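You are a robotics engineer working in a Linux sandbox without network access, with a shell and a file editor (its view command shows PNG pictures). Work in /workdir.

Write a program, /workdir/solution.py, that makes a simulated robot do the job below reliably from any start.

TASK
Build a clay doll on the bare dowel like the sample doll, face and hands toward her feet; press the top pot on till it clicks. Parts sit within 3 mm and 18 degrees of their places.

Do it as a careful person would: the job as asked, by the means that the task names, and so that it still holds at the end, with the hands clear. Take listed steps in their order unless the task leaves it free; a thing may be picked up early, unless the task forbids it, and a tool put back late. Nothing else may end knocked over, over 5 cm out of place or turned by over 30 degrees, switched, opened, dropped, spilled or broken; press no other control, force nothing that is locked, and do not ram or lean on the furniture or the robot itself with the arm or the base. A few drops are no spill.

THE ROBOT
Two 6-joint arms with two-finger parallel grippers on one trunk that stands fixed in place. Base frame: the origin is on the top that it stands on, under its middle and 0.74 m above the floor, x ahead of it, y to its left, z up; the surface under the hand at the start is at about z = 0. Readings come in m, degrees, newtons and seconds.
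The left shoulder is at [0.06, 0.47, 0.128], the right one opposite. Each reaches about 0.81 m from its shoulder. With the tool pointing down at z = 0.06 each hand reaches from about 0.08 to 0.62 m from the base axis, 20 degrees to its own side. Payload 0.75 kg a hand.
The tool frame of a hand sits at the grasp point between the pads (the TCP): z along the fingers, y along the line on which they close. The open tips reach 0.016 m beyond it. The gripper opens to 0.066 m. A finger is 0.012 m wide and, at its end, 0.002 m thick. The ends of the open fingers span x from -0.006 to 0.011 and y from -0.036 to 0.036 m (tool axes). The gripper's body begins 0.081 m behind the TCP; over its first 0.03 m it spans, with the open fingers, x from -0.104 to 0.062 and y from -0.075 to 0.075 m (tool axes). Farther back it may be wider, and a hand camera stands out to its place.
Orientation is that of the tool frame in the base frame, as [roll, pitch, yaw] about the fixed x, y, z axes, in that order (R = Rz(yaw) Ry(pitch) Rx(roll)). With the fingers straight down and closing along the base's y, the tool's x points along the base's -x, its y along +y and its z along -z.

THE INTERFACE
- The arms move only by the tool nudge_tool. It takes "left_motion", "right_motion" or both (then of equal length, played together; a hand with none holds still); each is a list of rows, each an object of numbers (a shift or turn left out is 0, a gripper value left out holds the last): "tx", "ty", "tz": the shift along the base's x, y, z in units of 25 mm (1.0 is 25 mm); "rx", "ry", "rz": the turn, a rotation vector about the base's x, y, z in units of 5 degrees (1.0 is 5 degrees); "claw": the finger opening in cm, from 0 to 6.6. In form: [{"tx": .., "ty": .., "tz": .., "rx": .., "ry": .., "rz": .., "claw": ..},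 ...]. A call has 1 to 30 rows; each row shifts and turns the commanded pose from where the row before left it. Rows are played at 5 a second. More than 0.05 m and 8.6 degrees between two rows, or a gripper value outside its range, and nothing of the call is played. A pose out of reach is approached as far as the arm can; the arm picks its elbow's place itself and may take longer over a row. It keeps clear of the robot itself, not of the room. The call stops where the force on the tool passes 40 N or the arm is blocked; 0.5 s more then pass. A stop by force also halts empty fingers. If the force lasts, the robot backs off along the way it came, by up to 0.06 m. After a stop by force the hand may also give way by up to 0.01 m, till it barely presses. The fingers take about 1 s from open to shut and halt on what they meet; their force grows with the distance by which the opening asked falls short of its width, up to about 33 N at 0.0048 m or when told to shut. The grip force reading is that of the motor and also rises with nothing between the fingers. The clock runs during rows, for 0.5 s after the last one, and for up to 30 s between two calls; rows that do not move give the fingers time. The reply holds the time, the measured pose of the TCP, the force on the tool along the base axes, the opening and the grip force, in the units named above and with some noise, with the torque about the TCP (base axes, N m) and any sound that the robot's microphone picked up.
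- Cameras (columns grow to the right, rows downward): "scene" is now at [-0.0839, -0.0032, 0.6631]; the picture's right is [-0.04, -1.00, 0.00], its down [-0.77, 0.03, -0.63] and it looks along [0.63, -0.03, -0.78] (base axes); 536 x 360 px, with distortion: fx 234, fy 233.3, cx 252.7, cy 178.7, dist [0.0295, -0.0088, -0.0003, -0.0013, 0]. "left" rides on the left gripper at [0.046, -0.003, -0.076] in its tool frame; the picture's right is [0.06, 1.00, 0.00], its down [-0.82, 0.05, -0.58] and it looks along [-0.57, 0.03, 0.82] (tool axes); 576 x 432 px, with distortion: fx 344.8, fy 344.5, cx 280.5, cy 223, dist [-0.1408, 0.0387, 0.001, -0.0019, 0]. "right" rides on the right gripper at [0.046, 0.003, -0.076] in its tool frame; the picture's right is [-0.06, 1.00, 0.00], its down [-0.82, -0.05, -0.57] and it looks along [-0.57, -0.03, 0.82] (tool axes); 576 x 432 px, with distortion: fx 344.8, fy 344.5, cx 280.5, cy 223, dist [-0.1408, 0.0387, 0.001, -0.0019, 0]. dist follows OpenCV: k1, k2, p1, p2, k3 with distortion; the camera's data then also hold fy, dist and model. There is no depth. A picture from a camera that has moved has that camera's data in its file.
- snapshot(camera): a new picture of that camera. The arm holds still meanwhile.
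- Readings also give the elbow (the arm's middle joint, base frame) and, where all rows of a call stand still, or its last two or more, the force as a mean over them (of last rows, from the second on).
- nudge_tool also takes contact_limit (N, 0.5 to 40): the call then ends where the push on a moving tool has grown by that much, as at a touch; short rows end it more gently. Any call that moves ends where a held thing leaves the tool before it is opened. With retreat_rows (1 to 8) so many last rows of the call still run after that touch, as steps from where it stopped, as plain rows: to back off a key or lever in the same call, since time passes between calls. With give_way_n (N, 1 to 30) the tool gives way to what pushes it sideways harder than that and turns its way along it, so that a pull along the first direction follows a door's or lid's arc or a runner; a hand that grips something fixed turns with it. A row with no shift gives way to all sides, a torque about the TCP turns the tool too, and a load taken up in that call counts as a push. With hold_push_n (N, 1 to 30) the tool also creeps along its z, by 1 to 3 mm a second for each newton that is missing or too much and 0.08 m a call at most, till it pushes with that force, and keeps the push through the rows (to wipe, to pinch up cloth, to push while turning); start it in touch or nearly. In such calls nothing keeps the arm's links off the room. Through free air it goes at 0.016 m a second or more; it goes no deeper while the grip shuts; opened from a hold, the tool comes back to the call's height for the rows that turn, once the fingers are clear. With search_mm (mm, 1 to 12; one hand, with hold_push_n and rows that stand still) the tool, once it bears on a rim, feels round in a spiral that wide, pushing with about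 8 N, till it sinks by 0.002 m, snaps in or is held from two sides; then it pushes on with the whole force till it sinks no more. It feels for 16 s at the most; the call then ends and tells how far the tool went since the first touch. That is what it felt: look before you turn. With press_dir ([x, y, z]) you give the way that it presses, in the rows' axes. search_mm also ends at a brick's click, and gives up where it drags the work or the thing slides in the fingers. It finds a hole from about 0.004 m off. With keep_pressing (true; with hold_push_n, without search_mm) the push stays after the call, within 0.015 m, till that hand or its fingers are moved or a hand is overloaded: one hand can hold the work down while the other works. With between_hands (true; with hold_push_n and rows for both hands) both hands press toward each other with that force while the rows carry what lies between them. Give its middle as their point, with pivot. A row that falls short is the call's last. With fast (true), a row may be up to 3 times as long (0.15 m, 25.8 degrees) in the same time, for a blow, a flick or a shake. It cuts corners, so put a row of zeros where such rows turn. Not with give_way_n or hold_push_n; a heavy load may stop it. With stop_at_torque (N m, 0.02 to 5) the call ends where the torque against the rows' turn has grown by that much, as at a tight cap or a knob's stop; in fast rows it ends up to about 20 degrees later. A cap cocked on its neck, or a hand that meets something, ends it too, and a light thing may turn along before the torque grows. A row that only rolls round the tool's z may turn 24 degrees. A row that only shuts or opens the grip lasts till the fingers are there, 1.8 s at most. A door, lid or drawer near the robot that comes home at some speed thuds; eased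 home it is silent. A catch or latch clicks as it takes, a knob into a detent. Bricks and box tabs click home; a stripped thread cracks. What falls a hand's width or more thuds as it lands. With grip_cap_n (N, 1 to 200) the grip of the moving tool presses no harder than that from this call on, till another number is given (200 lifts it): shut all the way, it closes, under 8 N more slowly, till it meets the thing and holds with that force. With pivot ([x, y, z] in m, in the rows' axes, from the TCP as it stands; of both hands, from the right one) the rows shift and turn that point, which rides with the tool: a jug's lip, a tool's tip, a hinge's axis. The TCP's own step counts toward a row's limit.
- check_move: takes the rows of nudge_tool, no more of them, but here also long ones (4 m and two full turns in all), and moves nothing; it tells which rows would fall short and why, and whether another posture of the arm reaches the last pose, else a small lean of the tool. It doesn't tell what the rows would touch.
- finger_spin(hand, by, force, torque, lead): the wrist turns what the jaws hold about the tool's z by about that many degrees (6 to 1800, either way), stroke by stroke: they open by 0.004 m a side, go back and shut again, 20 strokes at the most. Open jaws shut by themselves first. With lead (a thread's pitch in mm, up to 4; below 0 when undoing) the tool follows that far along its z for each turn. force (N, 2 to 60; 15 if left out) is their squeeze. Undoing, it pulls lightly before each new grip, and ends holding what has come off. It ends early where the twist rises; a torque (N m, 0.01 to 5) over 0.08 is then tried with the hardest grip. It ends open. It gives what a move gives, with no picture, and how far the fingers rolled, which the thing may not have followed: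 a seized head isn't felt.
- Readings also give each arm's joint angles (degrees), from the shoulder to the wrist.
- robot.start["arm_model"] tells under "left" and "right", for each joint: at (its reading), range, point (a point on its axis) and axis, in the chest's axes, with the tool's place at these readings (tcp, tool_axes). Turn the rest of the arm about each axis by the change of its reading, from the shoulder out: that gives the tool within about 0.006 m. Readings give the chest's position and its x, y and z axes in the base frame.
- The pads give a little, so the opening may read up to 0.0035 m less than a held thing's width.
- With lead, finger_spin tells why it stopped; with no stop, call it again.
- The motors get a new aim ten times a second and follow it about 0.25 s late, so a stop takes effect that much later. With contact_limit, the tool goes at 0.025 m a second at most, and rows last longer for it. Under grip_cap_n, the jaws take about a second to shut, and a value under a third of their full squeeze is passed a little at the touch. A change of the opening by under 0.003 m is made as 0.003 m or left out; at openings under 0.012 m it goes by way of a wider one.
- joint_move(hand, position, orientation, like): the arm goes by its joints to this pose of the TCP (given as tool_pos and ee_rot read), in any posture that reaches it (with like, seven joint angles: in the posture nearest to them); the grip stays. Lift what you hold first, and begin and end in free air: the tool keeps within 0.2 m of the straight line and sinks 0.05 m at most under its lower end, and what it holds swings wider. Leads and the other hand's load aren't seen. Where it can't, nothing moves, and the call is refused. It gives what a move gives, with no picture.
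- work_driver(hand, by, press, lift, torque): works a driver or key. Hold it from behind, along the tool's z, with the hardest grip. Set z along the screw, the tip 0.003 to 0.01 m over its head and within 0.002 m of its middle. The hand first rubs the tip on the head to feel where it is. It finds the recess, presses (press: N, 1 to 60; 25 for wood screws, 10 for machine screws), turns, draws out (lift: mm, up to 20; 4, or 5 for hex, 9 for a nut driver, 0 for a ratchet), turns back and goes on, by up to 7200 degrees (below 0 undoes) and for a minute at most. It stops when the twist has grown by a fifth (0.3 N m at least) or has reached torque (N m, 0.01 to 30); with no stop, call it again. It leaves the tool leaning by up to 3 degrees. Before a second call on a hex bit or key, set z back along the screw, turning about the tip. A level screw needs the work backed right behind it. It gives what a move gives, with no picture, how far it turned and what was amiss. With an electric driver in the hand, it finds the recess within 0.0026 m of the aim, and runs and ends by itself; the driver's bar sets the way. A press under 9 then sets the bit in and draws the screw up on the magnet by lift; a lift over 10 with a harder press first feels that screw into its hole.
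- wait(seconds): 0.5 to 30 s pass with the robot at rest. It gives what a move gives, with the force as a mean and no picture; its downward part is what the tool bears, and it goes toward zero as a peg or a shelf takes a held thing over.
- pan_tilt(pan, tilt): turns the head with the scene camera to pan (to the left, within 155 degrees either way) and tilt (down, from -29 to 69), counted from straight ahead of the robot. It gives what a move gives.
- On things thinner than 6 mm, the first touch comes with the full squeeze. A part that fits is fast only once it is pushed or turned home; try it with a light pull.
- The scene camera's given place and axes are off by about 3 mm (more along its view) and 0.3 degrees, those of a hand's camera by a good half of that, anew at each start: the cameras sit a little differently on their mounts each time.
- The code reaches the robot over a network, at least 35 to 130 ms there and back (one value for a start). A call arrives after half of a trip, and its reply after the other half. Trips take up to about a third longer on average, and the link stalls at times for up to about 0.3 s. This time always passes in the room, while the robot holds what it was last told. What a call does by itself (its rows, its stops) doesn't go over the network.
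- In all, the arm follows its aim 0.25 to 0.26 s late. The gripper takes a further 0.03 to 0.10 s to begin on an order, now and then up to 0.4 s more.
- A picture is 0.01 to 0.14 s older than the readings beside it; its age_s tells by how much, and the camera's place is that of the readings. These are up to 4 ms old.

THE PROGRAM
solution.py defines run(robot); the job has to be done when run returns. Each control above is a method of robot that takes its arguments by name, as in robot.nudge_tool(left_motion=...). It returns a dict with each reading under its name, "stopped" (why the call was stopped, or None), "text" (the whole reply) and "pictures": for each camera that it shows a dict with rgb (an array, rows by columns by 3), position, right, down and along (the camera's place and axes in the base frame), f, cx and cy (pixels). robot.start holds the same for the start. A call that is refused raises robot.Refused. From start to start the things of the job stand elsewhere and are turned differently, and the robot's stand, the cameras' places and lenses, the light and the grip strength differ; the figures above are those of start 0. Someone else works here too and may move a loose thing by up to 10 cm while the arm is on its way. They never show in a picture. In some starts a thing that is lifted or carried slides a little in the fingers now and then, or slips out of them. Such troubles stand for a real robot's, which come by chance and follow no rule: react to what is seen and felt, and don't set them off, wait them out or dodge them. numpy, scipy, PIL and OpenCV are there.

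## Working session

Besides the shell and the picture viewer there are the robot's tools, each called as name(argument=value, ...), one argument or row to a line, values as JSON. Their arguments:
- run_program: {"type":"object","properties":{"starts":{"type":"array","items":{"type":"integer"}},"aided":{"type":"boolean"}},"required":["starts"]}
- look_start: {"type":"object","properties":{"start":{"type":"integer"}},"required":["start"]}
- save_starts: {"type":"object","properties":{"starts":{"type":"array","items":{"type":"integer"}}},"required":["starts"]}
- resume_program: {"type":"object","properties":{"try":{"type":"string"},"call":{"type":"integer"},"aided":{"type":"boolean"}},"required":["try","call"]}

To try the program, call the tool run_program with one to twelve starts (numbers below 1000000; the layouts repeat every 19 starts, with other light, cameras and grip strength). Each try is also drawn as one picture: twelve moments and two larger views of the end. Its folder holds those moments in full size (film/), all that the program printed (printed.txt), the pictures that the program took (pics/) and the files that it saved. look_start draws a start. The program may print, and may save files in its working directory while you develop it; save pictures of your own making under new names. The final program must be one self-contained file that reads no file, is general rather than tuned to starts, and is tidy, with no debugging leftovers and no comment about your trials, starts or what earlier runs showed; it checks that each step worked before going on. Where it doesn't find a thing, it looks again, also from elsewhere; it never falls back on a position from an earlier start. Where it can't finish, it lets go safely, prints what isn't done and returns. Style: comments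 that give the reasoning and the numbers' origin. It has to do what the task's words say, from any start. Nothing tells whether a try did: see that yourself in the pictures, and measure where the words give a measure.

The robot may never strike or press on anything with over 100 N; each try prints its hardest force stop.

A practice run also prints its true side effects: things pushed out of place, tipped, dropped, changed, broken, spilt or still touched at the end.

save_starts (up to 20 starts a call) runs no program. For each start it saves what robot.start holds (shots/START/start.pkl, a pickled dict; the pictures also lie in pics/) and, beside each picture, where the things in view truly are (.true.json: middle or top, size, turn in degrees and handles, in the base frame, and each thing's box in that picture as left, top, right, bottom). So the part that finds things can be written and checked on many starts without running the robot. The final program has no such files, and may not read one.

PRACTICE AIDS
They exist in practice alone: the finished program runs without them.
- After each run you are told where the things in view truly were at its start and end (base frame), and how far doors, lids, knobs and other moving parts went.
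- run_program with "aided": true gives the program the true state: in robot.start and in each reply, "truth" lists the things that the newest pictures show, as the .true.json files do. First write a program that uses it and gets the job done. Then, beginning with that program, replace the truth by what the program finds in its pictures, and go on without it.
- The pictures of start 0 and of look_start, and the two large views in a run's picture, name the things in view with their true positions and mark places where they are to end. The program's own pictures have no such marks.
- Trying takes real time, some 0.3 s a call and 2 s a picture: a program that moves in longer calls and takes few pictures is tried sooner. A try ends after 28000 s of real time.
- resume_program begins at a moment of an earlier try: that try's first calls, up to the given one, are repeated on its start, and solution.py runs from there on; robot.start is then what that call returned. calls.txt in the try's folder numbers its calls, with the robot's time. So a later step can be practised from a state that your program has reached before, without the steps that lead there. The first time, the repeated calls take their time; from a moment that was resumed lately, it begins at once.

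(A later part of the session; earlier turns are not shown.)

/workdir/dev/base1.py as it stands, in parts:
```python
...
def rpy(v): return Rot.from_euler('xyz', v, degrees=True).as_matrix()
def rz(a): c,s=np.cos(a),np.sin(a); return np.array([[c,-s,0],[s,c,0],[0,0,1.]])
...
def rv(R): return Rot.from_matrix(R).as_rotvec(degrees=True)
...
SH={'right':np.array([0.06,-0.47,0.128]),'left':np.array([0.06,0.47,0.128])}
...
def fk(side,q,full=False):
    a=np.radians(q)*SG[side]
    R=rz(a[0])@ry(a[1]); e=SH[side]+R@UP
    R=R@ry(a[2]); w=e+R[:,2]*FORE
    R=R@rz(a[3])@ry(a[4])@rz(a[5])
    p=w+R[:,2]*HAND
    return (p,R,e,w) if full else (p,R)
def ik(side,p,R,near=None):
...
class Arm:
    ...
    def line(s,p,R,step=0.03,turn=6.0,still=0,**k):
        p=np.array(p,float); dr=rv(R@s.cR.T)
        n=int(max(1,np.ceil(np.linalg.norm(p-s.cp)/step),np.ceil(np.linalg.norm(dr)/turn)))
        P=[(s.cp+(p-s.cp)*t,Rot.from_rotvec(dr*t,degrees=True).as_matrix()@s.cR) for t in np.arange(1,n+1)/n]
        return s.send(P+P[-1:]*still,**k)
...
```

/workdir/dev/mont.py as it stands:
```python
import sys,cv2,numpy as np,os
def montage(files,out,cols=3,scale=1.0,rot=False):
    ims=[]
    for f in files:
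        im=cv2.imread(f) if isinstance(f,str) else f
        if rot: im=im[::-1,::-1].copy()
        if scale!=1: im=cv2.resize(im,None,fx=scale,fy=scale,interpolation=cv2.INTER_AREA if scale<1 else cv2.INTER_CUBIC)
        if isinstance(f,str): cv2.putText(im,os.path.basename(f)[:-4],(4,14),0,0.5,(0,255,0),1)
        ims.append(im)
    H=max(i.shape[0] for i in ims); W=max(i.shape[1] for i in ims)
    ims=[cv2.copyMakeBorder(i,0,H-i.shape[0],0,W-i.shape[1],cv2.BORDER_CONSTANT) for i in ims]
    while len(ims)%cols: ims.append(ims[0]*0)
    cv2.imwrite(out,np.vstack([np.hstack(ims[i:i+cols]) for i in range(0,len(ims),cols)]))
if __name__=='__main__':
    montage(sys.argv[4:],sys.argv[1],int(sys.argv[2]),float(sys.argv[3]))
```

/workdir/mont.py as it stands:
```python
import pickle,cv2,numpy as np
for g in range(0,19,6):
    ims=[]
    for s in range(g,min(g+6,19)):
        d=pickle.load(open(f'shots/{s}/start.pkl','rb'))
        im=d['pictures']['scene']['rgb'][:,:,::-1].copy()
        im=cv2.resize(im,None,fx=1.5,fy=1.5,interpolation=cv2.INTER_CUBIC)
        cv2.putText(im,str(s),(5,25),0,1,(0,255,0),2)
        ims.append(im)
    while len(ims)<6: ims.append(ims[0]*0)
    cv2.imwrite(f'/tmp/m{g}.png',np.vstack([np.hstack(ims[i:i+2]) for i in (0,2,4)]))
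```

run_program(
  starts=[0,19],
  aided=true,
)

```text
start 0: the program ran to its end; ended at 149 s after 108 calls; force stops 0; side effects: none; picture: runs/005_start0/film.png
truly, at the start (base frame, m): doll skirt middle [0.274, -0.205, 0.025], turned -47.0 degrees; doll frill middle [0.297, 0.135, 0.023], turned 88.0 degrees; doll bodice middle [0.517, 0.035, 0.018], turned -155.0 degrees; doll necklace middle [0.425, -0.07, 0.014], turned 90.0 degrees; doll head middle [0.515, -0.067, 0.018], turned 49.0 degrees; pot pad middle [0.4, 0.136, 0.014], turned 106.0 degrees; large water pot middle [0.315, -0.06, 0.025], turned 28.0 degrees; small water pot middle [0.526, -0.17, 0.013], turned 158.0 degrees; doll stand middle [0.335, 0.03, 0.115], turned 90.0 degrees; sample doll middle [0.337, 0.265, 0.122], turned 90.0 degrees; narrow project board middle [0.375, 0.03, 0.005], turned 90.0 degrees
truly, at the end (base frame, m): doll skirt middle [0.274, -0.205, 0.025], turned -47.0 degrees; doll frill middle [0.297, 0.135, 0.023], turned 88.0 degrees; doll bodice middle [0.517, 0.035, 0.018], turned -155.0 degrees; doll necklace middle [0.425, -0.07, 0.014], turned 90.0 degrees; doll head middle [0.515, -0.067, 0.018], turned 49.0 degrees; pot pad middle [0.4, 0.136, 0.014], turned 106.0 degrees; large water pot middle [0.315, -0.06, 0.025], turned 28.0 degrees; small water pot middle [0.526, -0.17, 0.013], turned 158.0 degrees; sample doll middle [0.337, 0.265, 0.122], turned 90.0 degrees; doll stand middle [0.335, 0.03, 0.115], turned 90.0 degrees; narrow project board middle [0.375, 0.03, 0.005], turned 90.0 degrees

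start 19: the program ran to its end; ended at 142 s after 108 calls; force stops 0; side effects: none; picture: runs/005_start19/film.png
truly, at the start (base frame, m): doll skirt middle [0.274, -0.205, 0.025], turned -47.0 degrees; doll frill middle [0.297, 0.135, 0.023], turned 88.0 degrees; doll bodice middle [0.517, 0.035, 0.018], turned -155.0 degrees; doll necklace middle [0.425, -0.07, 0.014], turned 90.0 degrees; doll head middle [0.515, -0.067, 0.018], turned 49.0 degrees; pot pad middle [0.4, 0.136, 0.014], turned 106.0 degrees; large water pot middle [0.315, -0.06, 0.025], turned 28.0 degrees; small water pot middle [0.526, -0.17, 0.013], turned 158.0 degrees; sample doll middle [0.337, 0.265, 0.122], turned 90.0 degrees; doll stand middle [0.335, 0.03, 0.115], turned 90.0 degrees; narrow project board middle [0.375, 0.03, 0.005], turned 90.0 degrees
truly, at the end (base frame, m): doll skirt middle [0.274, -0.205, 0.025], turned -47.0 degrees; doll frill middle [0.297, 0.135, 0.023], turned 88.0 degrees; doll bodice middle [0.517, 0.035, 0.018], turned -155.0 degrees; doll necklace middle [0.425, -0.07, 0.014], turned 90.0 degrees; doll head middle [0.515, -0.067, 0.018], turned 49.0 degrees; pot pad middle [0.4, 0.136, 0.014], turned 106.0 degrees; large water pot middle [0.315, -0.06, 0.025], turned 28.0 degrees; small water pot middle [0.526, -0.17, 0.013], turned 158.0 degrees; sample doll middle [0.337, 0.265, 0.122], turned 90.0 degrees; doll stand middle [0.335, 0.03, 0.115], turned 90.0 degrees; narrow project board middle [0.375, 0.03, 0.005], turned 90.0 degrees
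NOTE None ['left hand out of reach, approached as far as the arm can: row 3 (row 3: joint 5 at its end (1 is at the shoulder); short by 0.008 m and 0.0 degrees)']
```

```bash
cd /workdir; cat > /tmp/x.py <<'E'
import pickle,sys; sys.path.insert(0,'dev')
from mont import montage
L=pickle.load(open('runs/005_start0/log.pkl','rb'))
ims=[e['pic']['rgb'][::-1,::-1,::-1].copy() for e in L if e['kind']=='snap']
import numpy as np
g=lambda im:(255*(im/255.)**0.6).astype('uint8')
montage([g(i) for i in ims[:5]]+[ims[7]],'/tmp/a.png',3,1.0)
E
python3 /tmp/x.py
```

```text
(no output)
```

View /tmp/a.png

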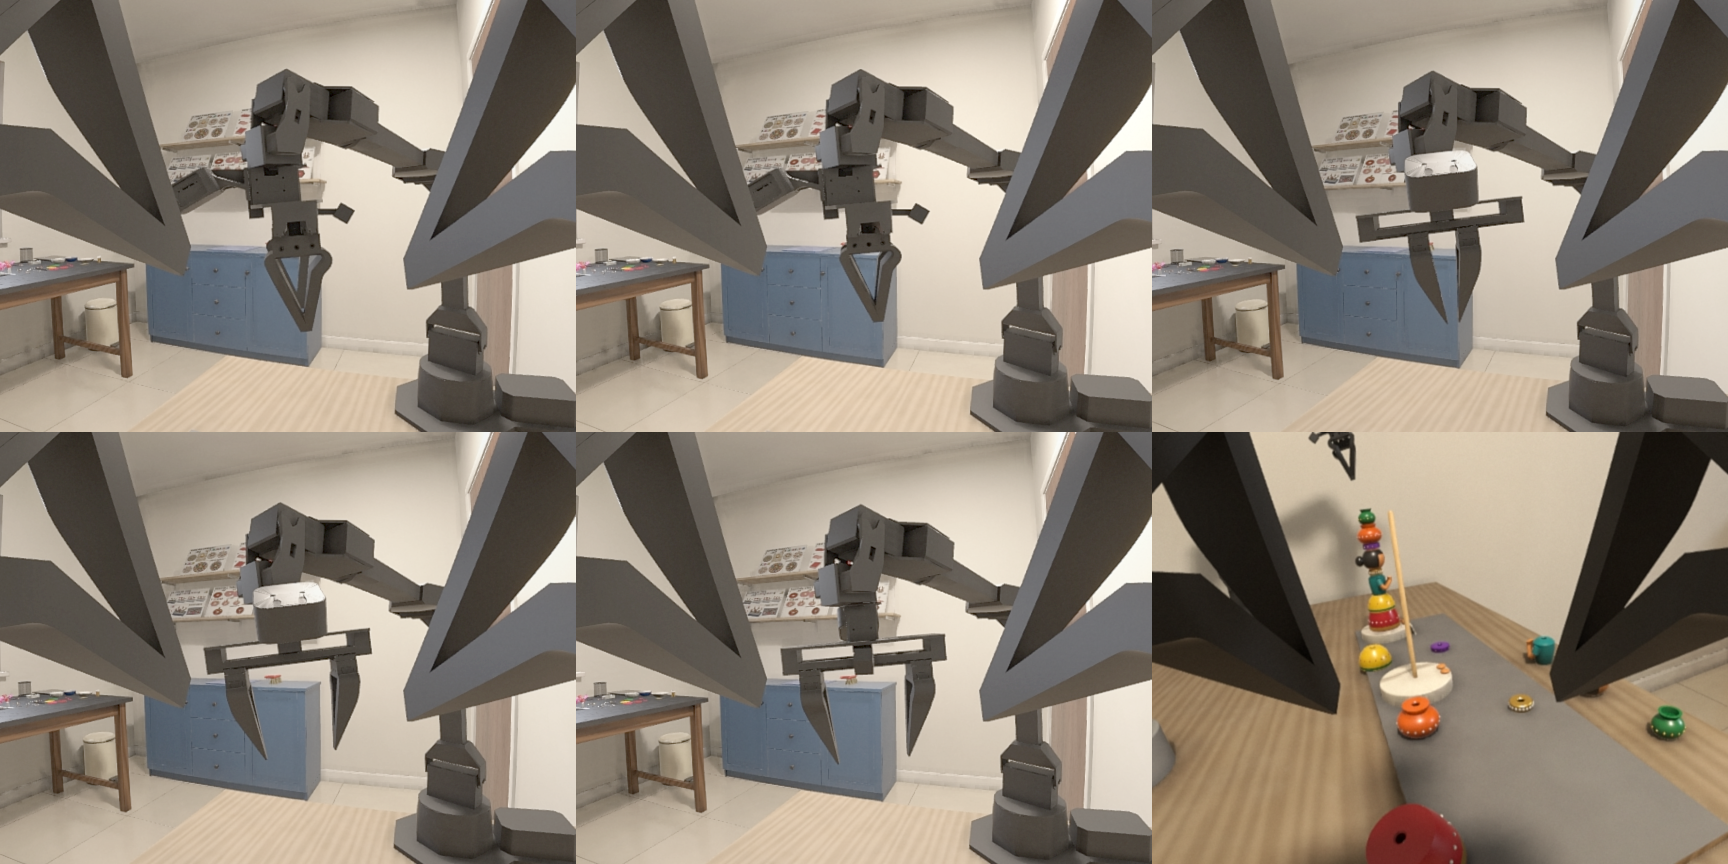

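```bash
cd /workdir; cat > /tmp/x.py <<'E'
import pickle,sys; sys.path.insert(0,'dev')
from mont import montage
import numpy as np,cv2
exec(open('dev/base1.py').read())
L=pickle.load(open('runs/005_start0/log.pkl','rb'))
out=[]
last=None
for e in L:
    if e['kind']=='move': last=e['d']
    elif e['tag'] in('g_side_shut','g_front_shut','g_back'):
        P=e['pic']; p=np.array(last['right_tool_pos']);R=rpy(last['right_ee_rot'])
        # rectify on the tool plane
        a=0 if 'side' in e['tag'] else 1
        u,v=np.meshgrid(np.linspace(-0.125,0.125,600),np.linspace(-0.24,0.04,672))
        X=p+u[...,None]*R[:,a]+v[...,None]*R[:,2]
        C=np.array([P['right'],P['down'],P['along']])
        K=np.array([[P['f'],0,P['cx']],[0,P['fy'],P['cy']],[0,0,1]])
        uv=cv2.projectPoints(((X-P['position'])@C.T).reshape(-1,3),np.zeros(3),np.zeros(3),K,P['dist'])[0].reshape(672,600,2).astype('f4')
        im=cv2.remap(P['rgb'][:,:,::-1].copy(),uv[...,0],uv[...,1],cv2.INTER_CUBIC)
        im=(255*(im/255.)**0.6).astype('uint8')
        for x in np.arange(-0.12,0.121,0.02): cv2.line(im,(int((x+.125)*2400),0),(int((x+.125)*2400),672),(0,200,0) if abs(x)>1e-6 else (0,0,255),1)
        for x in np.arange(-0.24,0.041,0.02): cv2.line(im,(0,int((x+.24)*2400)),(600,int((x+.24)*2400)),(0,200,0) if abs(x)>1e-6 else (0,0,255),1)
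        out.append(im)
montage(out,'/tmp/a.png',3,1.0)
E
python3 /tmp/x.py
```

```text
(no output)
```

View /tmp/a.png

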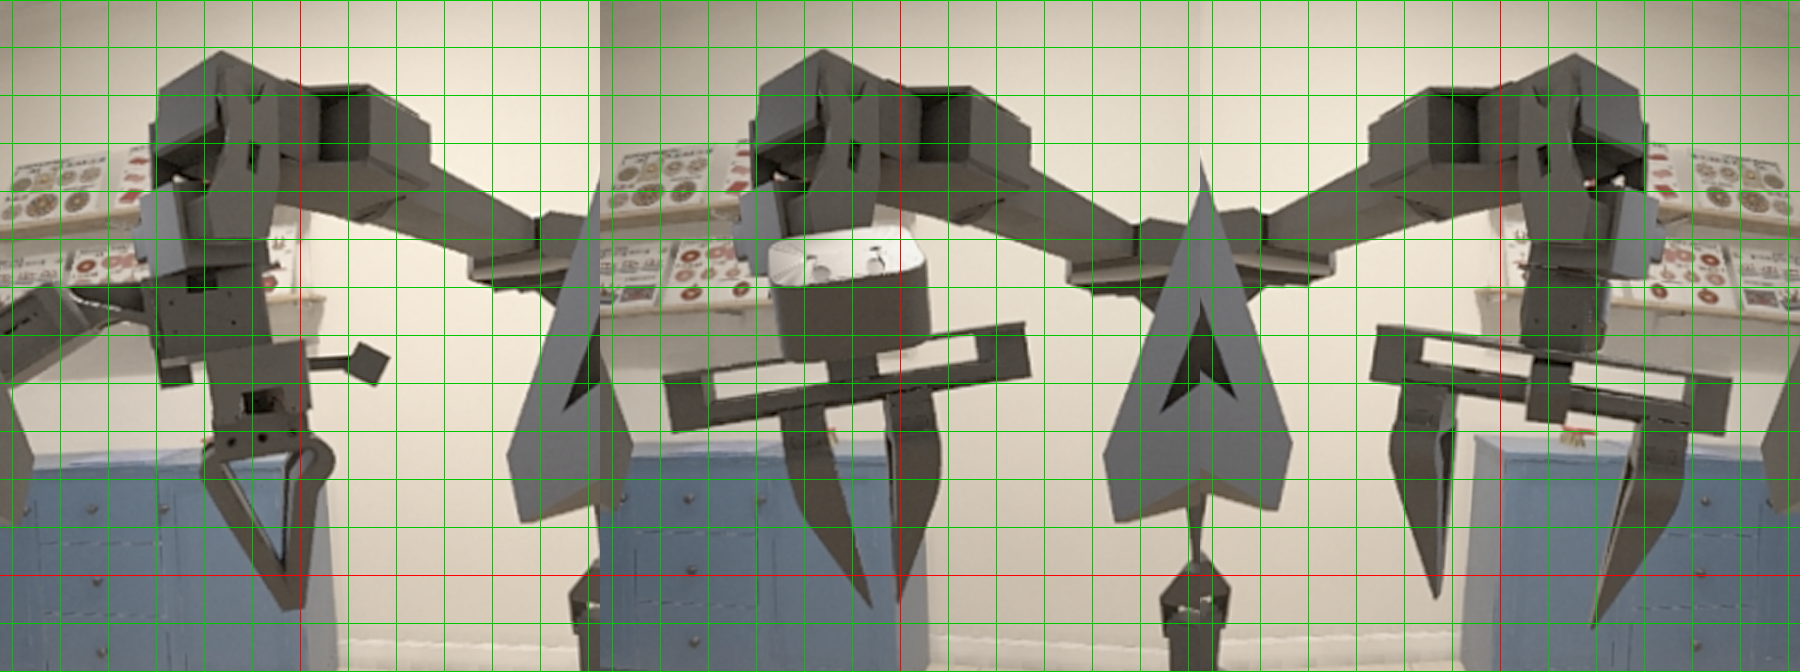

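```bash
cd /workdir; cat > dev/ba.py <<'E'
import pickle,sys,cv2,numpy as np
from scipy.optimize import least_squares
from scipy.sparse import lil_matrix, csr_matrix, diags
from scipy.sparse.linalg import spsolve
exec(open('/workdir/dev/base1.py').read())
def run(path,side='right'):
    L=[e for e in pickle.load(open(path+'/log.pkl','rb')) if e['kind']=='snap' and e['tag']=='cal' and e['side']==side]
    P0=L[0]['pic']; K=np.array([[P0['f'],0,P0['cx']],[0,P0['fy'],P0['cy']],[0,0,1]])
    med=np.median([e['pic']['rgb'].mean(2) for e in L],0)
    mask=(cv2.dilate((med<55).astype('u1'),np.ones((21,21),'u1'))==0).astype('u1')
    sift=cv2.SIFT_create(3000,contrastThreshold=0.012); F=[]
    for e in L:
        g=cv2.cvtColor(e['pic']['rgb'],cv2.COLOR_RGB2GRAY)
        k,d=sift.detectAndCompute(g,mask); uv=np.array([a.pt for a in k])-0.25
        n=cv2.undistortPointsIter(uv[:,None],K,P0['dist'],None,None,(3,30,1e-9))[:,0]
        d=np.sqrt(d/d.sum(1,keepdims=True)); F.append((n,d))
    Rs=np.array([[e['pic'][k] for k in('right','down','along')] for e in L]); Rs=Rot.from_matrix(Rs).as_matrix(); Cs=np.array([e['pic']['position'] for e in L])
    par={}
    def find(a):
        while par.setdefault(a,a)!=a: a=par[a]
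        return a
    for i in range(len(L)):
        for j in range(i):
            if Rs[i][2]@Rs[j][2]<np.cos(np.radians(45)): continue
            S=F[i][1]@F[j][1].T; b=S.argmax(1); s=np.sort(S,1)[:,-2:]; D=np.sqrt(np.maximum(2-2*s,0))
            a=np.where((D[:,1]<0.75*D[:,0])&(S.argmax(0)[b]==np.arange(len(b))))[0]; b=b[a]
            if len(a)<15: continue
            E,m=cv2.findEssentialMat(F[i][0][a],F[j][0][b],np.eye(3),cv2.RANSAC,0.999,1.0/345)
            if m is None or m.sum()<15: continue
            for x,y in zip(a[m[:,0]>0],b[m[:,0]>0]): par[find((i,x))]=find((j,y))
    T={}
    for a in list(par): T.setdefault(find(a),[]).append(a)
    T=[t for t in T.values() if len(t)>=3 and len({a[0] for a in t})==len(t)]
    ci=np.array([a[0] for t in T for a in t]); pi=np.array([k for k,t in enumerate(T) for a in t]); ob=np.array([F[a[0]][0][a[1]] for t in T for a in t])
    # inverse-depth points about a fixed anchor
    A0=np.array([Cs[t[0][0]] for t in T]); AR=np.array([Rs[t[0][0]] for t in T]); X=np.array([[*F[t[0][0]][0][t[0][1]],1.5] for t in T])
    nc=len(L); cam=np.zeros((nc,6))
    def res(cam,X):
        R=Rs@Rot.from_rotvec(cam[:,:3]).as_matrix().transpose(0,2,1); C=Cs+cam[:,3:]
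        d=np.einsum('nij,ni->nj',AR,np.c_[X[:,:2],np.ones(len(X))])[pi]+X[pi,2:]*(A0[pi]-C[ci])
        v=np.einsum('nij,nj->ni',R[ci],d); return (v[:,:2]/np.maximum(v[:,2:],0.05)-ob)*345
    lam=1e-3
    for it in range(70):
        r=res(cam,X); sc=max(0.6,30*0.88**it); w=1/np.sqrt(1+(r**2).sum(1)/sc**2)
        rows=[];cols=[];vals=[]
        for k in range(9):
            c=cam.copy();x=X.copy()
            if k<6:c[:,k]+=1e-6; col=ci*6+k
            else:x[:,k-6]+=1e-6; col=nc*6+pi*3+k-6
            J=(res(c,x)-r)/1e-6*w[:,None]
            for a in(0,1): rows.append(np.arange(len(ci))*2+a);cols.append(col);vals.append(J[:,a])
        J=csr_matrix((np.concatenate(vals),(np.concatenate(rows),np.concatenate(cols))))
        pr=np.r_[np.tile([1/0.1**2]*3+[1/0.01**2]*3,nc)*max(1,100*0.8**it),np.tile([0,0,0.05],len(X))]
        H=J.T@J+diags(pr); H=H+diags(H.diagonal()*1e-6+1e-6)
        g=J.T@(r*w[:,None]).ravel()+pr*np.r_[cam.ravel(),(X-[0,0,1.5]).ravel()]
        dx=-spsolve(H.tocsc(),g); cam+=dx[:nc*6].reshape(-1,6); X+=dx[nc*6:].reshape(-1,3)
    r=np.linalg.norm(res(cam,X),axis=1); print(len(T),'tracks, median px',np.median(r),(r<1.5).mean())
    R=Rs@Rot.from_rotvec(cam[:,:3]).as_matrix().transpose(0,2,1); C=Cs+cam[:,3:]
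    near=(X[pi,2]>1.5)&(r<1.5)
    out=[dict(R=R[i],C=C[i],R0=Rs[i],C0=Cs[i],d=L[i]['d'],n=int(((ci==i)&(r<1.5)).sum()),near=int(((ci==i)&near).sum())) for i in range(nc)]
    pickle.dump(out,open(path+f'/ba_{side}.pkl','wb'))
    return out
if __name__=='__main__':
    for p in sys.argv[1:]:
        o=run(p)
        for e in o[:14]: print(e['n'],e['near'],rv(e['R'].T@e['R0']),(e['C']-e['C0'])*1000,e['d']['right_joint angles'])
E
time python3 dev/ba.py runs/005_start0 runs/005_start19
```

```text
1404 tracks, median px 0.4074547081591703 0.8286913391835178
116 94 [0.8  1.68 2.01] [7.15 4.38 0.1 ] [46.6, 11.3, 0.0, 101.6, 32.1, 51.8, -68.0]
219 201 [0.4  1.01 2.08] [ 2.41  5.86 -4.02] [51.0, -9.8, 0.0, 124.7, 39.9, 24.7, -50.9]
173 161 [1.71 1.48 2.24] [-2.17  3.76 -4.28] [25.8, -24.3, 0.0, 130.7, 31.0, 52.9, -58.7]
202 145 [1.3  2.65 1.85] [-0.67 -0.87  0.9 ] [29.0, -10.4, 0.0, 104.1, 13.5, 83.1, -69.1]
135 123 [-0.27  3.14  1.25] [ 0.61 -2.06  6.2 ] [47.9, 4.2, 0.0, 81.3, 1.4, 94.6, -22.2]
171 153 [-2.97  0.8   0.39] [-1.6  -0.14  0.06] [81.8, -8.3, 0.0, 93.7, -10.9, 76.6, 31.5]
116 109 [-0.12  3.25  1.14] [-3.32 -1.01  1.97] [45.6, -22.4, 0.0, 112.4, 0.9, 90.8, -34.4]
166 150 [-2.1   1.79  1.07] [-4.65 -1.25  1.47] [69.6, -19.3, 0.0, 101.5, -3.7, 84.4, 18.2]
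122 119 [-2.18  1.91  1.43] [-1.89  0.59  6.62] [76.8, -2.6, 0.0, 82.2, 1.6, 103.3, 23.5]
142 123 [0.71 3.3  1.28] [ 0.27 -4.28  4.65] [35.5, 5.6, 0.0, 79.0, 1.3, 97.0, -50.0]
77 42 [-3.51 -0.98 -2.07] [ 5.65  4.15 -5.3 ] [90.6, -4.0, 0.0, 120.9, -34.2, 51.9, 77.8]
173 155 [2.53 1.14 2.3 ] [ 0.76  1.91 -0.97] [17.9, -4.8, 0.0, 113.1, 35.6, 60.8, -76.4]
166 149 [0.42 3.17 1.35] [-2.35 -1.11  3.19] [37.5, -15.1, 0.0, 108.0, 5.3, 83.7, -38.0]
150 124 [0.28 3.09 1.62] [ 2.15 -4.13  5.48] [39.8, 11.4, 0.0, 66.8, 2.4, 103.0, -62.4]
1655 tracks, median px 0.3926959721039913 0.8398821218074656
166 122 [0.63 1.75 1.79] [ 6.14  6.24 -0.11] [46.6, 11.1, 0.0, 101.8, 32.2, 51.9, -68.0]
259 217 [0.33 1.18 1.89] [ 2.51  7.34 -2.87] [50.8, -9.7, 0.0, 124.7, 40.4, 24.7, -51.6]
201 156 [1.6  1.56 2.03] [-1.39  3.94 -3.18] [25.8, -23.9, 0.0, 130.8, 31.5, 52.7, -59.2]
252 168 [1.13 2.54 1.65] [-1.33 -2.01  0.62] [29.1, -10.0, 0.0, 103.3, 13.2, 83.6, -68.9]
163 133 [-0.41  2.91  1.19] [ 0.11 -2.73  4.8 ] [47.6, 4.2, 0.0, 81.2, 1.6, 94.8, -22.4]
166 137 [-3.    0.99  0.24] [-0.85 -0.11  0.25] [81.4, -8.8, 0.0, 94.7, -10.4, 75.6, 30.8]
141 133 [-0.3   3.15  0.98] [-4.61 -1.74  0.35] [45.7, -22.8, 0.0, 112.7, 1.0, 90.6, -34.5]
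190 151 [-2.14  1.84  0.91] [-3.95 -2.59  0.28] [69.6, -19.5, 0.0, 101.5, -3.9, 84.4, 18.2]
148 140 [-2.27  1.81  1.3 ] [-2.72 -0.98  4.71] [76.8, -2.9, 0.0, 82.9, 1.6, 103.0, 23.5]
192 170 [0.41 3.21 1.19] [ 0.76 -4.33  5.13] [35.6, 5.9, 0.0, 78.2, 1.3, 97.5, -49.9]
85 53 [-3.55 -0.83 -2.33] [ 5.13  3.01 -4.95] [90.8, -4.3, 0.0, 121.2, -34.3, 51.7, 78.0]
200 145 [2.33 1.18 2.11] [ 1.34  2.91 -0.31] [18.1, -4.8, 0.0, 112.9, 35.1, 61.1, -76.0]
206 159 [0.37 2.99 1.2 ] [-3.14 -2.24  0.53] [37.6, -14.8, 0.0, 107.5, 5.4, 84.1, -38.0]
210 169 [0.07 2.93 1.45] [ 2.03 -3.67  5.78] [39.5, 11.4, 0.0, 67.1, 2.6, 102.7, -62.9]
real	4m1.202s
user	4m30.074s
sys	0m8.434s
```

```bash
cd /workdir; cat > dev/fiterr.py <<'E'
import pickle,sys,numpy as np
from scipy.optimize import least_squares
exec(open('/workdir/dev/base1.py').read())
def grav(side,q):
    # potential energy gradient: masses at elbow, wrist, hand
    def U(q):
        p,R,e,w=fk(side,q,True)
        return 9.81*(0.79*(0.3*SH[side]+0.7*e)[2]+0.32*(0.5*e+0.5*w)[2]+0.41*(0.15*e+0.85*w)[2]+0.12*(w+R[:,2]*0.046)[2]+0.6*(p+R@[-0.025,0,-0.09])[2])
    return -np.array([(U(q+np.eye(6)[j]*0.01)-U(q))/np.radians(0.01) for j in range(6)])
def fit(path,side,terms,verbose=True):
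    o=[e for e in pickle.load(open(path+f'/ba_{side}.pkl','rb')) if e['near']>40]
    Q=np.array([ik(side,np.array(e['d'][side+'_tool_pos']),rpy(e['d'][side+'_ee_rot']),np.delete(e['d'][side+'_joint angles'],2)) for e in o]); G=np.array([grav(side,q) for q in Q])
    p,R=fk(side,Q[0]); mc=R.T@(o[0]['C0']-p); mR=o[0]['R0']@R
    names=dict(off=6,sag=6,back=6,scale=6,mount=6,world=7,toolw=6,sin=12)
    idx={};n=0
    for t in terms: idx[t]=slice(n,n+names[t]); n+=names[t]
    def res(x):
        g=lambda t:x[idx[t]] if t in idx else np.zeros(names[t])
        out=[]
        for e,q,t in zip(o,Q,G):
            qq=q+g('off')+g('sag')*t+g('back')*np.tanh(t/0.03)+g('scale')*q/100+g('sin')[:6]*np.sin(np.radians(q))+g('sin')[6:]*np.cos(np.radians(q))
            p,R=fk(side,qq); m=g('mount'); w=g('world')
            C=p+R@(mc+m[:3]/1000); Rc=(R@Rot.from_rotvec(m[3:],degrees=True).as_matrix())@mR.T
            W=Rot.from_rotvec(w[3:6],degrees=True).as_matrix(); c0=np.array([.3,-.2,.25])
            C=c0+W@(C-c0)*(1+w[6]/100)+w[:3]/1000; Rc=W@Rc
            out+=list((C-e['C'])*1000)+list(rv(Rc@e['R'])*5)
        return np.r_[out,x*0.05]
    s=least_squares(res,np.zeros(n),loss='soft_l1'); r=res(s.x)[:len(o)*6].reshape(-1,6)
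    print(terms,'rms mm',np.sqrt((r[:,:3]**2).mean(0)),'deg',np.sqrt((r[:,3:]**2).mean(0))/5)
    if verbose:
        for t in idx: print('    ',t,s.x[idx[t]])
    return Q,G,r
if __name__=='__main__':
  for p in sys.argv[1:]:
    fit(p,'right',['world','off'])
    fit(p,'right',['world','off','mount'])
    fit(p,'right',['world','off','mount','sag'])
    fit(p,'right',['world','off','mount','sag','back'])
    fit(p,'right',['world','off','mount','sag','back','scale'])
E
time python3 dev/fiterr.py runs/005_start0 runs/005_start19
```

```text
['world', 'off'] rms mm [0.61 0.69 1.01] deg [0.14 0.1  0.13]
     world [ 6.24  6.92  1.1   1.21 -1.11 -0.95  2.85]
     off [-0.7   0.24 -0.3   1.96  4.06 -2.66]
['world', 'off', 'mount'] rms mm [0.38 0.36 0.52] deg [0.14 0.09 0.1 ]
     world [ 7.82  8.74  0.96  1.04 -1.22 -1.24  1.92]
     off [-0.52  0.2  -0.3   1.99  4.04 -1.76]
     mount [ 3.63 -0.79 -1.29 -0.23 -0.07 -0.96]
['world', 'off', 'mount', 'sag'] rms mm [0.37 0.36 0.52] deg [0.13 0.09 0.1 ]
     world [ 7.96  8.9   0.22  1.05 -1.21 -1.22  1.9 ]
     off [-0.53  0.14 -0.16  2.01  4.12 -1.77]
     mount [ 3.69 -0.75 -1.64 -0.2  -0.02 -1.  ]
     sag [ 0.    0.01 -0.05 -0.07 -0.15 21.69]
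['world', 'off', 'mount', 'sag', 'back'] rms mm [0.39 0.37 0.51] deg [0.12 0.09 0.1 ]
     world [ 8.01  8.95 -0.21  1.04 -1.2  -1.21  1.9 ]
     off [-0.53  0.06 -0.1   2.02  4.16 -1.78]
     mount [ 3.69 -0.73 -1.77 -0.18 -0.01 -1.03]
     sag [ 0.    0.01 -0.05  0.01 -0.21  0.04]
     back [ 0.    0.06 -0.1  -0.02  0.02  1.23]
['world', 'off', 'mount', 'sag', 'back', 'scale'] rms mm [0.38 0.38 0.5 ] deg [0.11 0.1  0.1 ]
     world [ 7.55  8.4   0.08  1.07 -1.22 -1.24  1.47]
     off [-0.62 -0.15 -0.42  2.02  4.04 -1.79]
     mount [ 3.78 -0.78 -1.48 -0.18 -0.05 -1.  ]
     sag [ 0.    0.13 -0.07  0.52 -0.11  0.03]
     back [ 0.   -0.15 -0.42 -0.03  0.02  1.07]
     scale [ 0.22 -0.77  0.5   0.45  0.28  0.03]
['world', 'off'] rms mm [0.57 0.62 0.46] deg [0.12 0.1  0.09]
     world [ 6.68  7.39 -1.58  0.79 -1.02 -0.82  2.9 ]
     off [-0.75 -0.11 -0.34  1.99  4.21 -2.32]
['world', 'off', 'mount'] rms mm [0.48 0.36 0.45] deg [0.13 0.08 0.08]
     world [ 5.78  6.4   2.56  1.1  -1.22 -0.83  2.96]
     off [-0.75  0.18 -0.31  1.99  4.07 -1.56]
     mount [ 0.2  -0.96  1.95 -0.03  0.23 -0.77]
['world', 'off', 'mount', 'sag'] rms mm [0.48 0.35 0.46] deg [0.12 0.09 0.08]
     world [ 5.86  6.48  2.41  1.11 -1.24 -0.82  2.94]
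     off [-0.76  0.16 -0.08  2.01  4.11 -1.57]
     mount [ 0.22 -0.94  1.86 -0.02  0.24 -0.79]
     sag [ 0.    0.   -0.06  0.05 -0.02 13.02]
['world', 'off', 'mount', 'sag', 'back'] rms mm [0.49 0.35 0.46] deg [0.12 0.09 0.08]
     world [ 5.89  6.51  2.17  1.11 -1.24 -0.81  2.94]
     off [-0.76  0.08 -0.05  2.02  4.13 -1.59]
     mount [ 0.19 -0.92  1.79 -0.    0.24 -0.82]
     sag [-0.    0.   -0.06  0.09 -0.04  0.03]
     back [ 0.    0.08 -0.05  0.    0.01  0.84]
['world', 'off', 'mount', 'sag', 'back', 'scale'] rms mm [0.48 0.34 0.46] deg [0.1  0.09 0.08]
     world [ 6.29  6.94  1.37  1.08 -1.2  -0.86  2.91]
     off [-0.85 -0.48  0.25  2.01  4.37 -1.62]
     mount [ 0.29 -1.03  1.58  0.    0.25 -0.76]
     sag [ 0.    0.2  -0.22  0.3  -0.2   0.03]
     back [-0.   -0.48  0.25 -0.02  0.02  0.53]
     scale [ 0.22 -1.96 -0.02  0.29 -0.19  0.01]
real	0m13.745s
user	0m16.704s
sys	0m0.098s
```

```bash
cd /workdir; cat > /tmp/x.py <<'E'
import sys; sys.path.insert(0,'dev')
from mont import montage
import cv2,numpy as np
def crop(f,cx,cy,h,w=None,s=3):
    w=w or h
    im=cv2.imread('runs/003_start0/pics/'+f+'.png'); im=cv2.getRectSubPix(im,(2*w,2*h),(cx,cy))[::-1,::-1]
    im=(255*(im/255.)**0.75).astype('uint8')
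    return cv2.resize(im,None,fx=s,fy=s,interpolation=cv2.INTER_CUBIC)
a=[crop('013_left',268,250,180,75,2.6),crop('019_left',268,250,156,65,3),crop('010_left',268,145,146,61,3.2)]
b=[crop('025_right',355,135,88,s=1.77),crop('031_right',360,130,70,s=2.22),crop('037_right',335,150,44,s=3.54),crop('043_right',293,165,78,s=2),crop('049_right',275,115,52,s=3),crop('055_right',330,165,63,s=2.47)]
montage(a,'/tmp/a.png',3);montage(b,'/tmp/b.png',2)
montage([cv2.imread('/tmp/a.png')[:936],cv2.imread('/tmp/b.png')],'/tmp/c.png',2)
im=cv2.imread('/tmp/c.png'); cv2.imwrite('/tmp/c.png',im[:,:1800])
E
python3 /tmp/x.py
```

```text
(no output)
```

View /tmp/c.png

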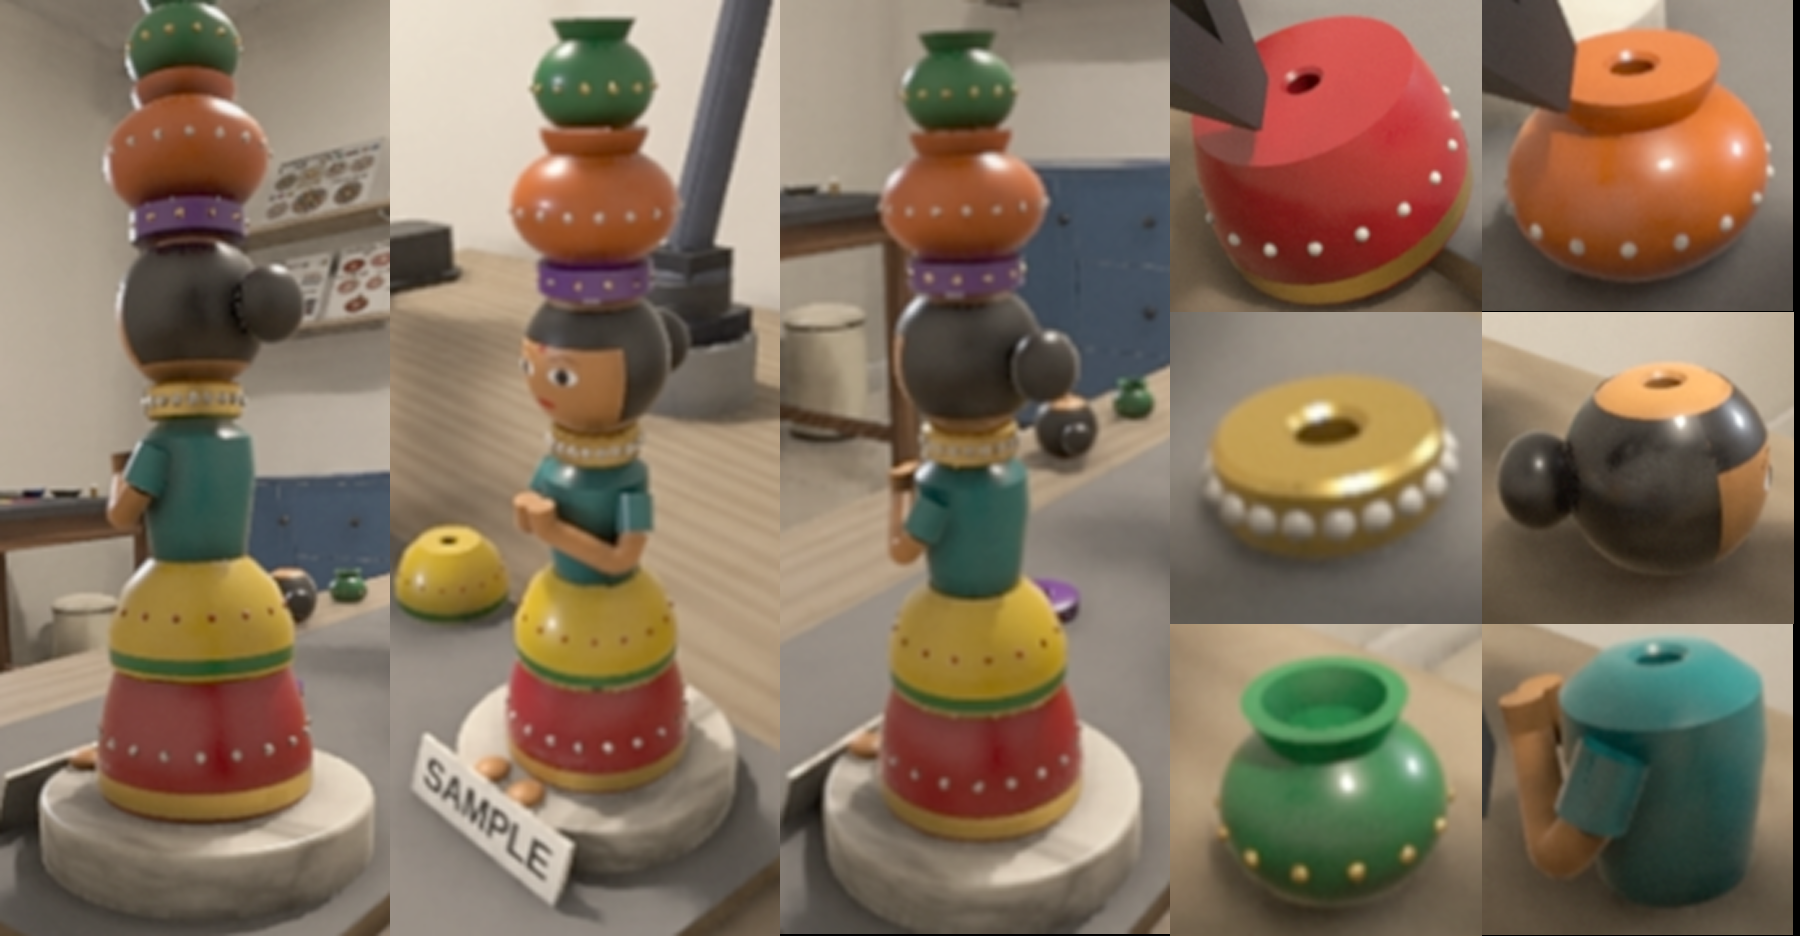

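```bash
cd /workdir; cat > dev/boxcal.py <<'E'
import pickle,sys,numpy as np
from scipy.optimize import least_squares
exec(open('/workdir/dev/base1.py').read())
def proj(P,R,C,X):
    K=np.array([[P['f'],0,P['cx']],[0,P['fy'],P['cy']],[0,0,1]])
    return cv2.projectPoints((np.atleast_2d(X)-C)@R.T,np.zeros(3),np.zeros(3),K,P['dist'])[0][:,0]
def cal(path,side):
    L=[e for e in pickle.load(open(path+'/log.pkl','rb')) if e['kind']=='snap' and e['side']==side and e['truth']]
    D=[]
    for e in L:
        d=e['d'];p=np.array(d[side+'_tool_pos']);R=rpy(d[side+'_ee_rot']);P=e['pic']
        q=ik(side,p,R,np.delete(d[side+'_joint angles'],2)); Rc=np.array([P[k] for k in('right','down','along')])
        T=e['truth']; T=T if isinstance(T,list) else T['things']
        T=[t for t in T if t['name'] in('doll necklace','pot pad','small water pot','large water pot') and 'box' in t and t['box'][0]>2 and t['box'][1]>2 and t['box'][2]<572 and t['box'][3]<428]
        if T: D.append((q,R.T@(P['position']-p),Rc@R,P,np.array([t['centre'] for t in T]),np.array([[(t['box'][0]+t['box'][2])/2,(t['box'][1]+t['box'][3])/2] for t in T])))
    def res(x):
        o=[]
        for q,c,M,P,X,u in D:
            p,R=fk(side,q+x[:6]); o+=list((proj(P,M@R.T,p+R@(c+x[6:9]/1000),X)-u-x[9:11]).ravel())
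        return np.r_[o,x[6:9]*0.3]
    s=least_squares(res,np.zeros(11),loss='soft_l1'); print(path,side,len(D),s.x,np.median(np.abs(s.fun)))
if __name__=='__main__':
    for p in sys.argv[1:]: cal(p,'right')
E
python3 dev/boxcal.py runs/005_start0 runs/005_start19; python3 - <<'E'
import pickle
L=pickle.load(open('/workdir/runs/005_start0/log.pkl','rb'))
print([e for e in L if e['kind']=='snap'][9]['truth'][:2])
E
```

```text
runs/005_start0 right 0 [0. 0. 0. 0. 0. 0. 0. 0. 0. 0. 0.] 0.0
runs/005_start19 right 0 [0. 0. 0. 0. 0. 0. 0. 0. 0. 0. 0.] 0.0
[{'name': 'doll skirt', 'centre': [0.274, -0.205, 0.025], 'size': [0.058, 0.058, 0.034], 'yaw': -47.0, 'tilt': 18, 'foot_top_z': [-0.004, 0.054]}, {'name': 'doll frill', 'centre': [0.297, 0.135, 0.023], 'size': [0.049, 0.049, 0.028], 'yaw': 88.0, 'tilt': 0, 'foot_top_z': [0.009, 0.037]}]
```

```bash
cd /workdir; cat > dev/vis0.py <<'E'
exec(open('/workdir/dev/base1.py').read())
from scipy.optimize import least_squares
def lathe(prof,n=48):
    a=np.arange(n)*2*np.pi/n
    return np.array([[r*np.cos(t),r*np.sin(t),z] for r,z in prof for t in a])/1000
def ball(c,r,n=200):
    k=np.arange(n)+.5; z=1-2*k/n; a=k*2.39996; s=np.sqrt(1-z*z)
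    return (np.array(c)+np.array(r)*np.c_[s*np.cos(a),s*np.sin(a),z])/1000
PROF={
'skirt':[[(28.5,0),(28.5,5),(27.8,12),(26,22),(22.5,34)]],
'frill':[[(24,0),(24.3,4),(23.7,9),(22.3,14),(20,19),(16.5,24),(12,28)]],
'bodice':[[(12.5,0),(13.5,10),(14.5,20),(15,28),(14.5,31),(7,36)]],
'necklace':[[(11.5,0),(12.5,1.5),(12.5,7.5),(11.5,9)]],
'head':[[(10,0),(14.5,4),(17.5,9),(19,14),(19.5,18),(19,22),(17.5,27),(14.5,32),(11,36)]],
'pad':[[(14,0),(15,1.5),(15,7.5),(14,9)]],
'large':[[(12,0),(17,3),(20,7),(21.5,13),(20,19),(17,23),(12,26)],[(12,26),(14,32)]],
'small':[[(8,0),(12,3),(14.3,6.5),(15,10),(14.3,13.5),(12,17),(8.5,20)],[(8.5,20),(10.5,25)]],
'stand':[[(45,0),(45,16)]],
'dowel':[[(3,16),(3,212),(2,213)]]}
NAMES=dict(skirt='doll skirt',frill='doll frill',bodice='doll bodice',necklace='doll necklace',head='doll head',pad='pot pad',large='large water pot',small='small water pot',stand='doll stand',dowel='doll stand')
def true_pose(name,T):
    t=[t for t in T if t['name']==NAMES[name]]
    if not t: return None
    t=t[0]; R=rz(np.radians(t['yaw']-90)); off={'head':-0.0065,'bodice':0.0065}.get(name,0)
    c=np.array(t['centre'])-R[:,0]*off; c[2]=t['foot_top_z'][0]
    return c,R,t['tilt']
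class View:
    def __init__(s,pic):
        s.rgb=pic['rgb'].astype('f4'); s.R=Rot.from_matrix([pic[k] for k in('right','down','along')]).as_matrix(); s.C=np.array(pic['position'])
        s.f=np.array([pic['f'],pic['fy']]); s.c=np.array([pic['cx'],pic['cy']]); s.k=np.array(pic['dist'])
        s.soft=cv2.GaussianBlur(s.rgb,(0,0),0.7)
    def project(s,X):
        v=(X-s.C)@s.R.T; z=np.maximum(v[...,2],1e-3); x=v[...,0]/z;y=v[...,1]/z; r=np.minimum(x*x+y*y,3); k=s.k; g=1+r*(k[0]+r*k[1])
        return np.stack([x*g+2*k[2]*x*y+k[3]*(r+2*x*x),y*g+k[2]*(r+2*y*y)+2*k[3]*x*y],-1)*s.f+s.c
def set_cam(v,e,x):
    side=e['side'];d=e['d'];p=np.array(d[side+'_tool_pos']);R=rpy(d[side+'_ee_rot']);P=e['pic']
    if not hasattr(v,'q'):
        v.q=ik(side,p,R,np.delete(d[side+'_joint angles'],2)); v.mc=R.T@(v.C-p); v.mR=v.R@R
    p,R=fk(side,v.q+x[:6]); v.C=p+R@(v.mc+x[6:9]/1000); v.R=v.mR@R.T
    if len(x)>9: v.R=Rot.from_rotvec(x[9:12],degrees=True).as_matrix()@v.R
def outline(v,pieces,p,R,gap=4):
    H=[];out=[]
    for P in pieces:
        uv=v.project(p+P@R.T).astype('f4'); i=cv2.convexHull(uv,returnPoints=False)[:,0]; H.append((i,uv[i]))
    for k,(i,u) in enumerate(H):
        e=np.roll(u,-1,0)-u; l=np.linalg.norm(e,axis=1)+1e-9; cum=np.r_[0,np.cumsum(l)]
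        s=np.linspace(0,cum[-1],int(np.clip(cum[-1]/gap,12,120)),endpoint=False); j=np.searchsorted(cum,s,'right')-1; t=((s-cum[j])/l[j])[:,None]
        uv=u[j]+e[j]*t; n=np.c_[e[j,1],-e[j,0]]/l[j,None]
        a,b=i[j],np.roll(i,-1)[j]; Z=((p+pieces[k]@R.T)-v.C)@v.R[2]; t=t/Z[b,None]/(t/Z[b,None]+(1-t)/Z[a,None])
        ok=np.ones(len(s),bool)
        for m,(_,w) in enumerate(H):
            if m!=k: ok&=np.array([cv2.pointPolygonTest(w,(float(x),float(y)),True)<-1.5 for x,y in uv])
        X=pieces[k][a]*(1-t)+pieces[k][b]*t
        out.append(np.c_[X,uv,n,np.full(len(s),k),a,b,t][ok])
    return np.vstack(out)
def edges(v,uv,n,L):
    s=np.arange(-L-1,L+1.01,0.5); g=(uv[:,None]+n[:,None]*s[:,None]).astype('f4')
    P=cv2.remap(v.soft,g[...,0],g[...,1],cv2.INTER_LINEAR)
    m=P.mean(2,keepdims=True); F=np.concatenate([(P-m)/(m+25)*2,np.log(m+25)*0.8],2)
    D=np.linalg.norm(F[:,2:]-F[:,:-2],axis=2); s=s[1:-1]
    j=(D*np.exp(-0.5*(s/L)**2))[:,1:-1].argmax(1)+1; r=np.arange(len(j)); a,b,c=D[r,j-1],D[r,j],D[r,j+1]
    ok=(b>=a)&(b>=c)&(b>0.05)&(uv>4).all(1)&(uv<np.array(v.rgb.shape[1::-1])-5).all(1)
    return s[j]+0.25*(a-c)/np.minimum(a-2*b+c,-1e-6),ok
def draw(v,pts,s=2,col=(0,255,0),im=None):
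    if im is None: im=cv2.resize(v.rgb[:,:,::-1].astype('u1'),None,fx=s,fy=s,interpolation=cv2.INTER_CUBIC)
    for u in pts:
        if np.abs(u).max()<3000: cv2.circle(im,(int((u[0]+.5)*s*16-8),int((u[1]+.5)*s*16-8)),12,col,-1,cv2.LINE_AA,4)
    return im
E
cat > dev/cal0.py <<'E'
exec(open('/workdir/dev/vis0.py').read())
import sys
def calib(path,x,names=('frill','necklace','pad','large','small','stand','dowel')):
    L=[e for e in pickle.load(open(path+'/log.pkl','rb')) if e['kind']=='snap' and e['tag']=='cal']
    T=sum([e['truth'] for e in L],[]); V=[View(e['pic']) for e in L]
    med=np.median([e['pic']['rgb'].mean(2) for e in L],0); mask=cv2.dilate((med<55).astype('u1'),np.ones((9,9),'u1'))
    for Lr in (12,9,6,4,3,2,2):
        M=[]
        for v,e in zip(V,L):
            set_cam(v,e,x); m=[]
            for n in names:
                p,R,_=true_pose(n,T)
                if (p-v.C)@v.R[2]<0.05 or (p+[0,0,.2*(n=='dowel')]-v.C)@v.R[2]<0.03: continue
                o=outline(v,[lathe(a) for a in PROF[n]],p,R); s,ok=edges(v,o[:,3:5],o[:,5:7],Lr); o=o[ok];s=s[ok]
                k=mask[o[:,4].astype(int),o[:,3].astype(int)]==0
                m.append(np.c_[p+o[:,:3]@R.T,o[:,3:5]+o[:,5:7]*s[:,None],o[:,5:7]][k])
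            M.append(np.vstack(m))
        def res(x):
            o=[]
            for v,e,m in zip(V,L,M):
                set_cam(v,e,x); o.append(((v.project(m[:,:3])-m[:,3:5])*m[:,5:7]).sum(1))
            return np.concatenate(o)
        s=least_squares(res,x,loss='cauchy',f_scale=Lr/3); x=s.x
    print(path,x,np.median(np.abs(s.fun)),len(s.fun)); return x,V,L,T
if __name__=='__main__':
  for path in sys.argv[1:]:
    x,V,L,T=calib(path,np.array([0,0,0,2,4.1,-2.5,0,0,0,0,0,0.]))
  from mont import montage
  ims=[]
  for v in V[1:5]:
    im=None
    for n in PROF:
        p,R,_=true_pose(n,T); im=draw(v,outline(v,[lathe(a) for a in PROF[n]],p,R,5)[:,3:5],1.5,im=im)
    ims.append(im)
  montage(ims,'/tmp/a.png',2)
E
cd dev; time python3 cal0.py ../runs/005_start19 ../runs/005_start0
```

```text
../runs/005_start19 [ -0.89  -0.91   0.35   1.77   3.98 -79.92 -38.24  46.38   6.89   0.3   45.41 -63.59] 0.5619503803887331 3352
../runs/005_start0 [ -1.16  -0.41  -0.41   1.82   4.15 -52.5  -11.27  36.54   3.     0.41  28.66 -40.68] 0.45558930265964326 3448
real	0m15.342s
user	0m23.632s
sys	0m0.976s
```

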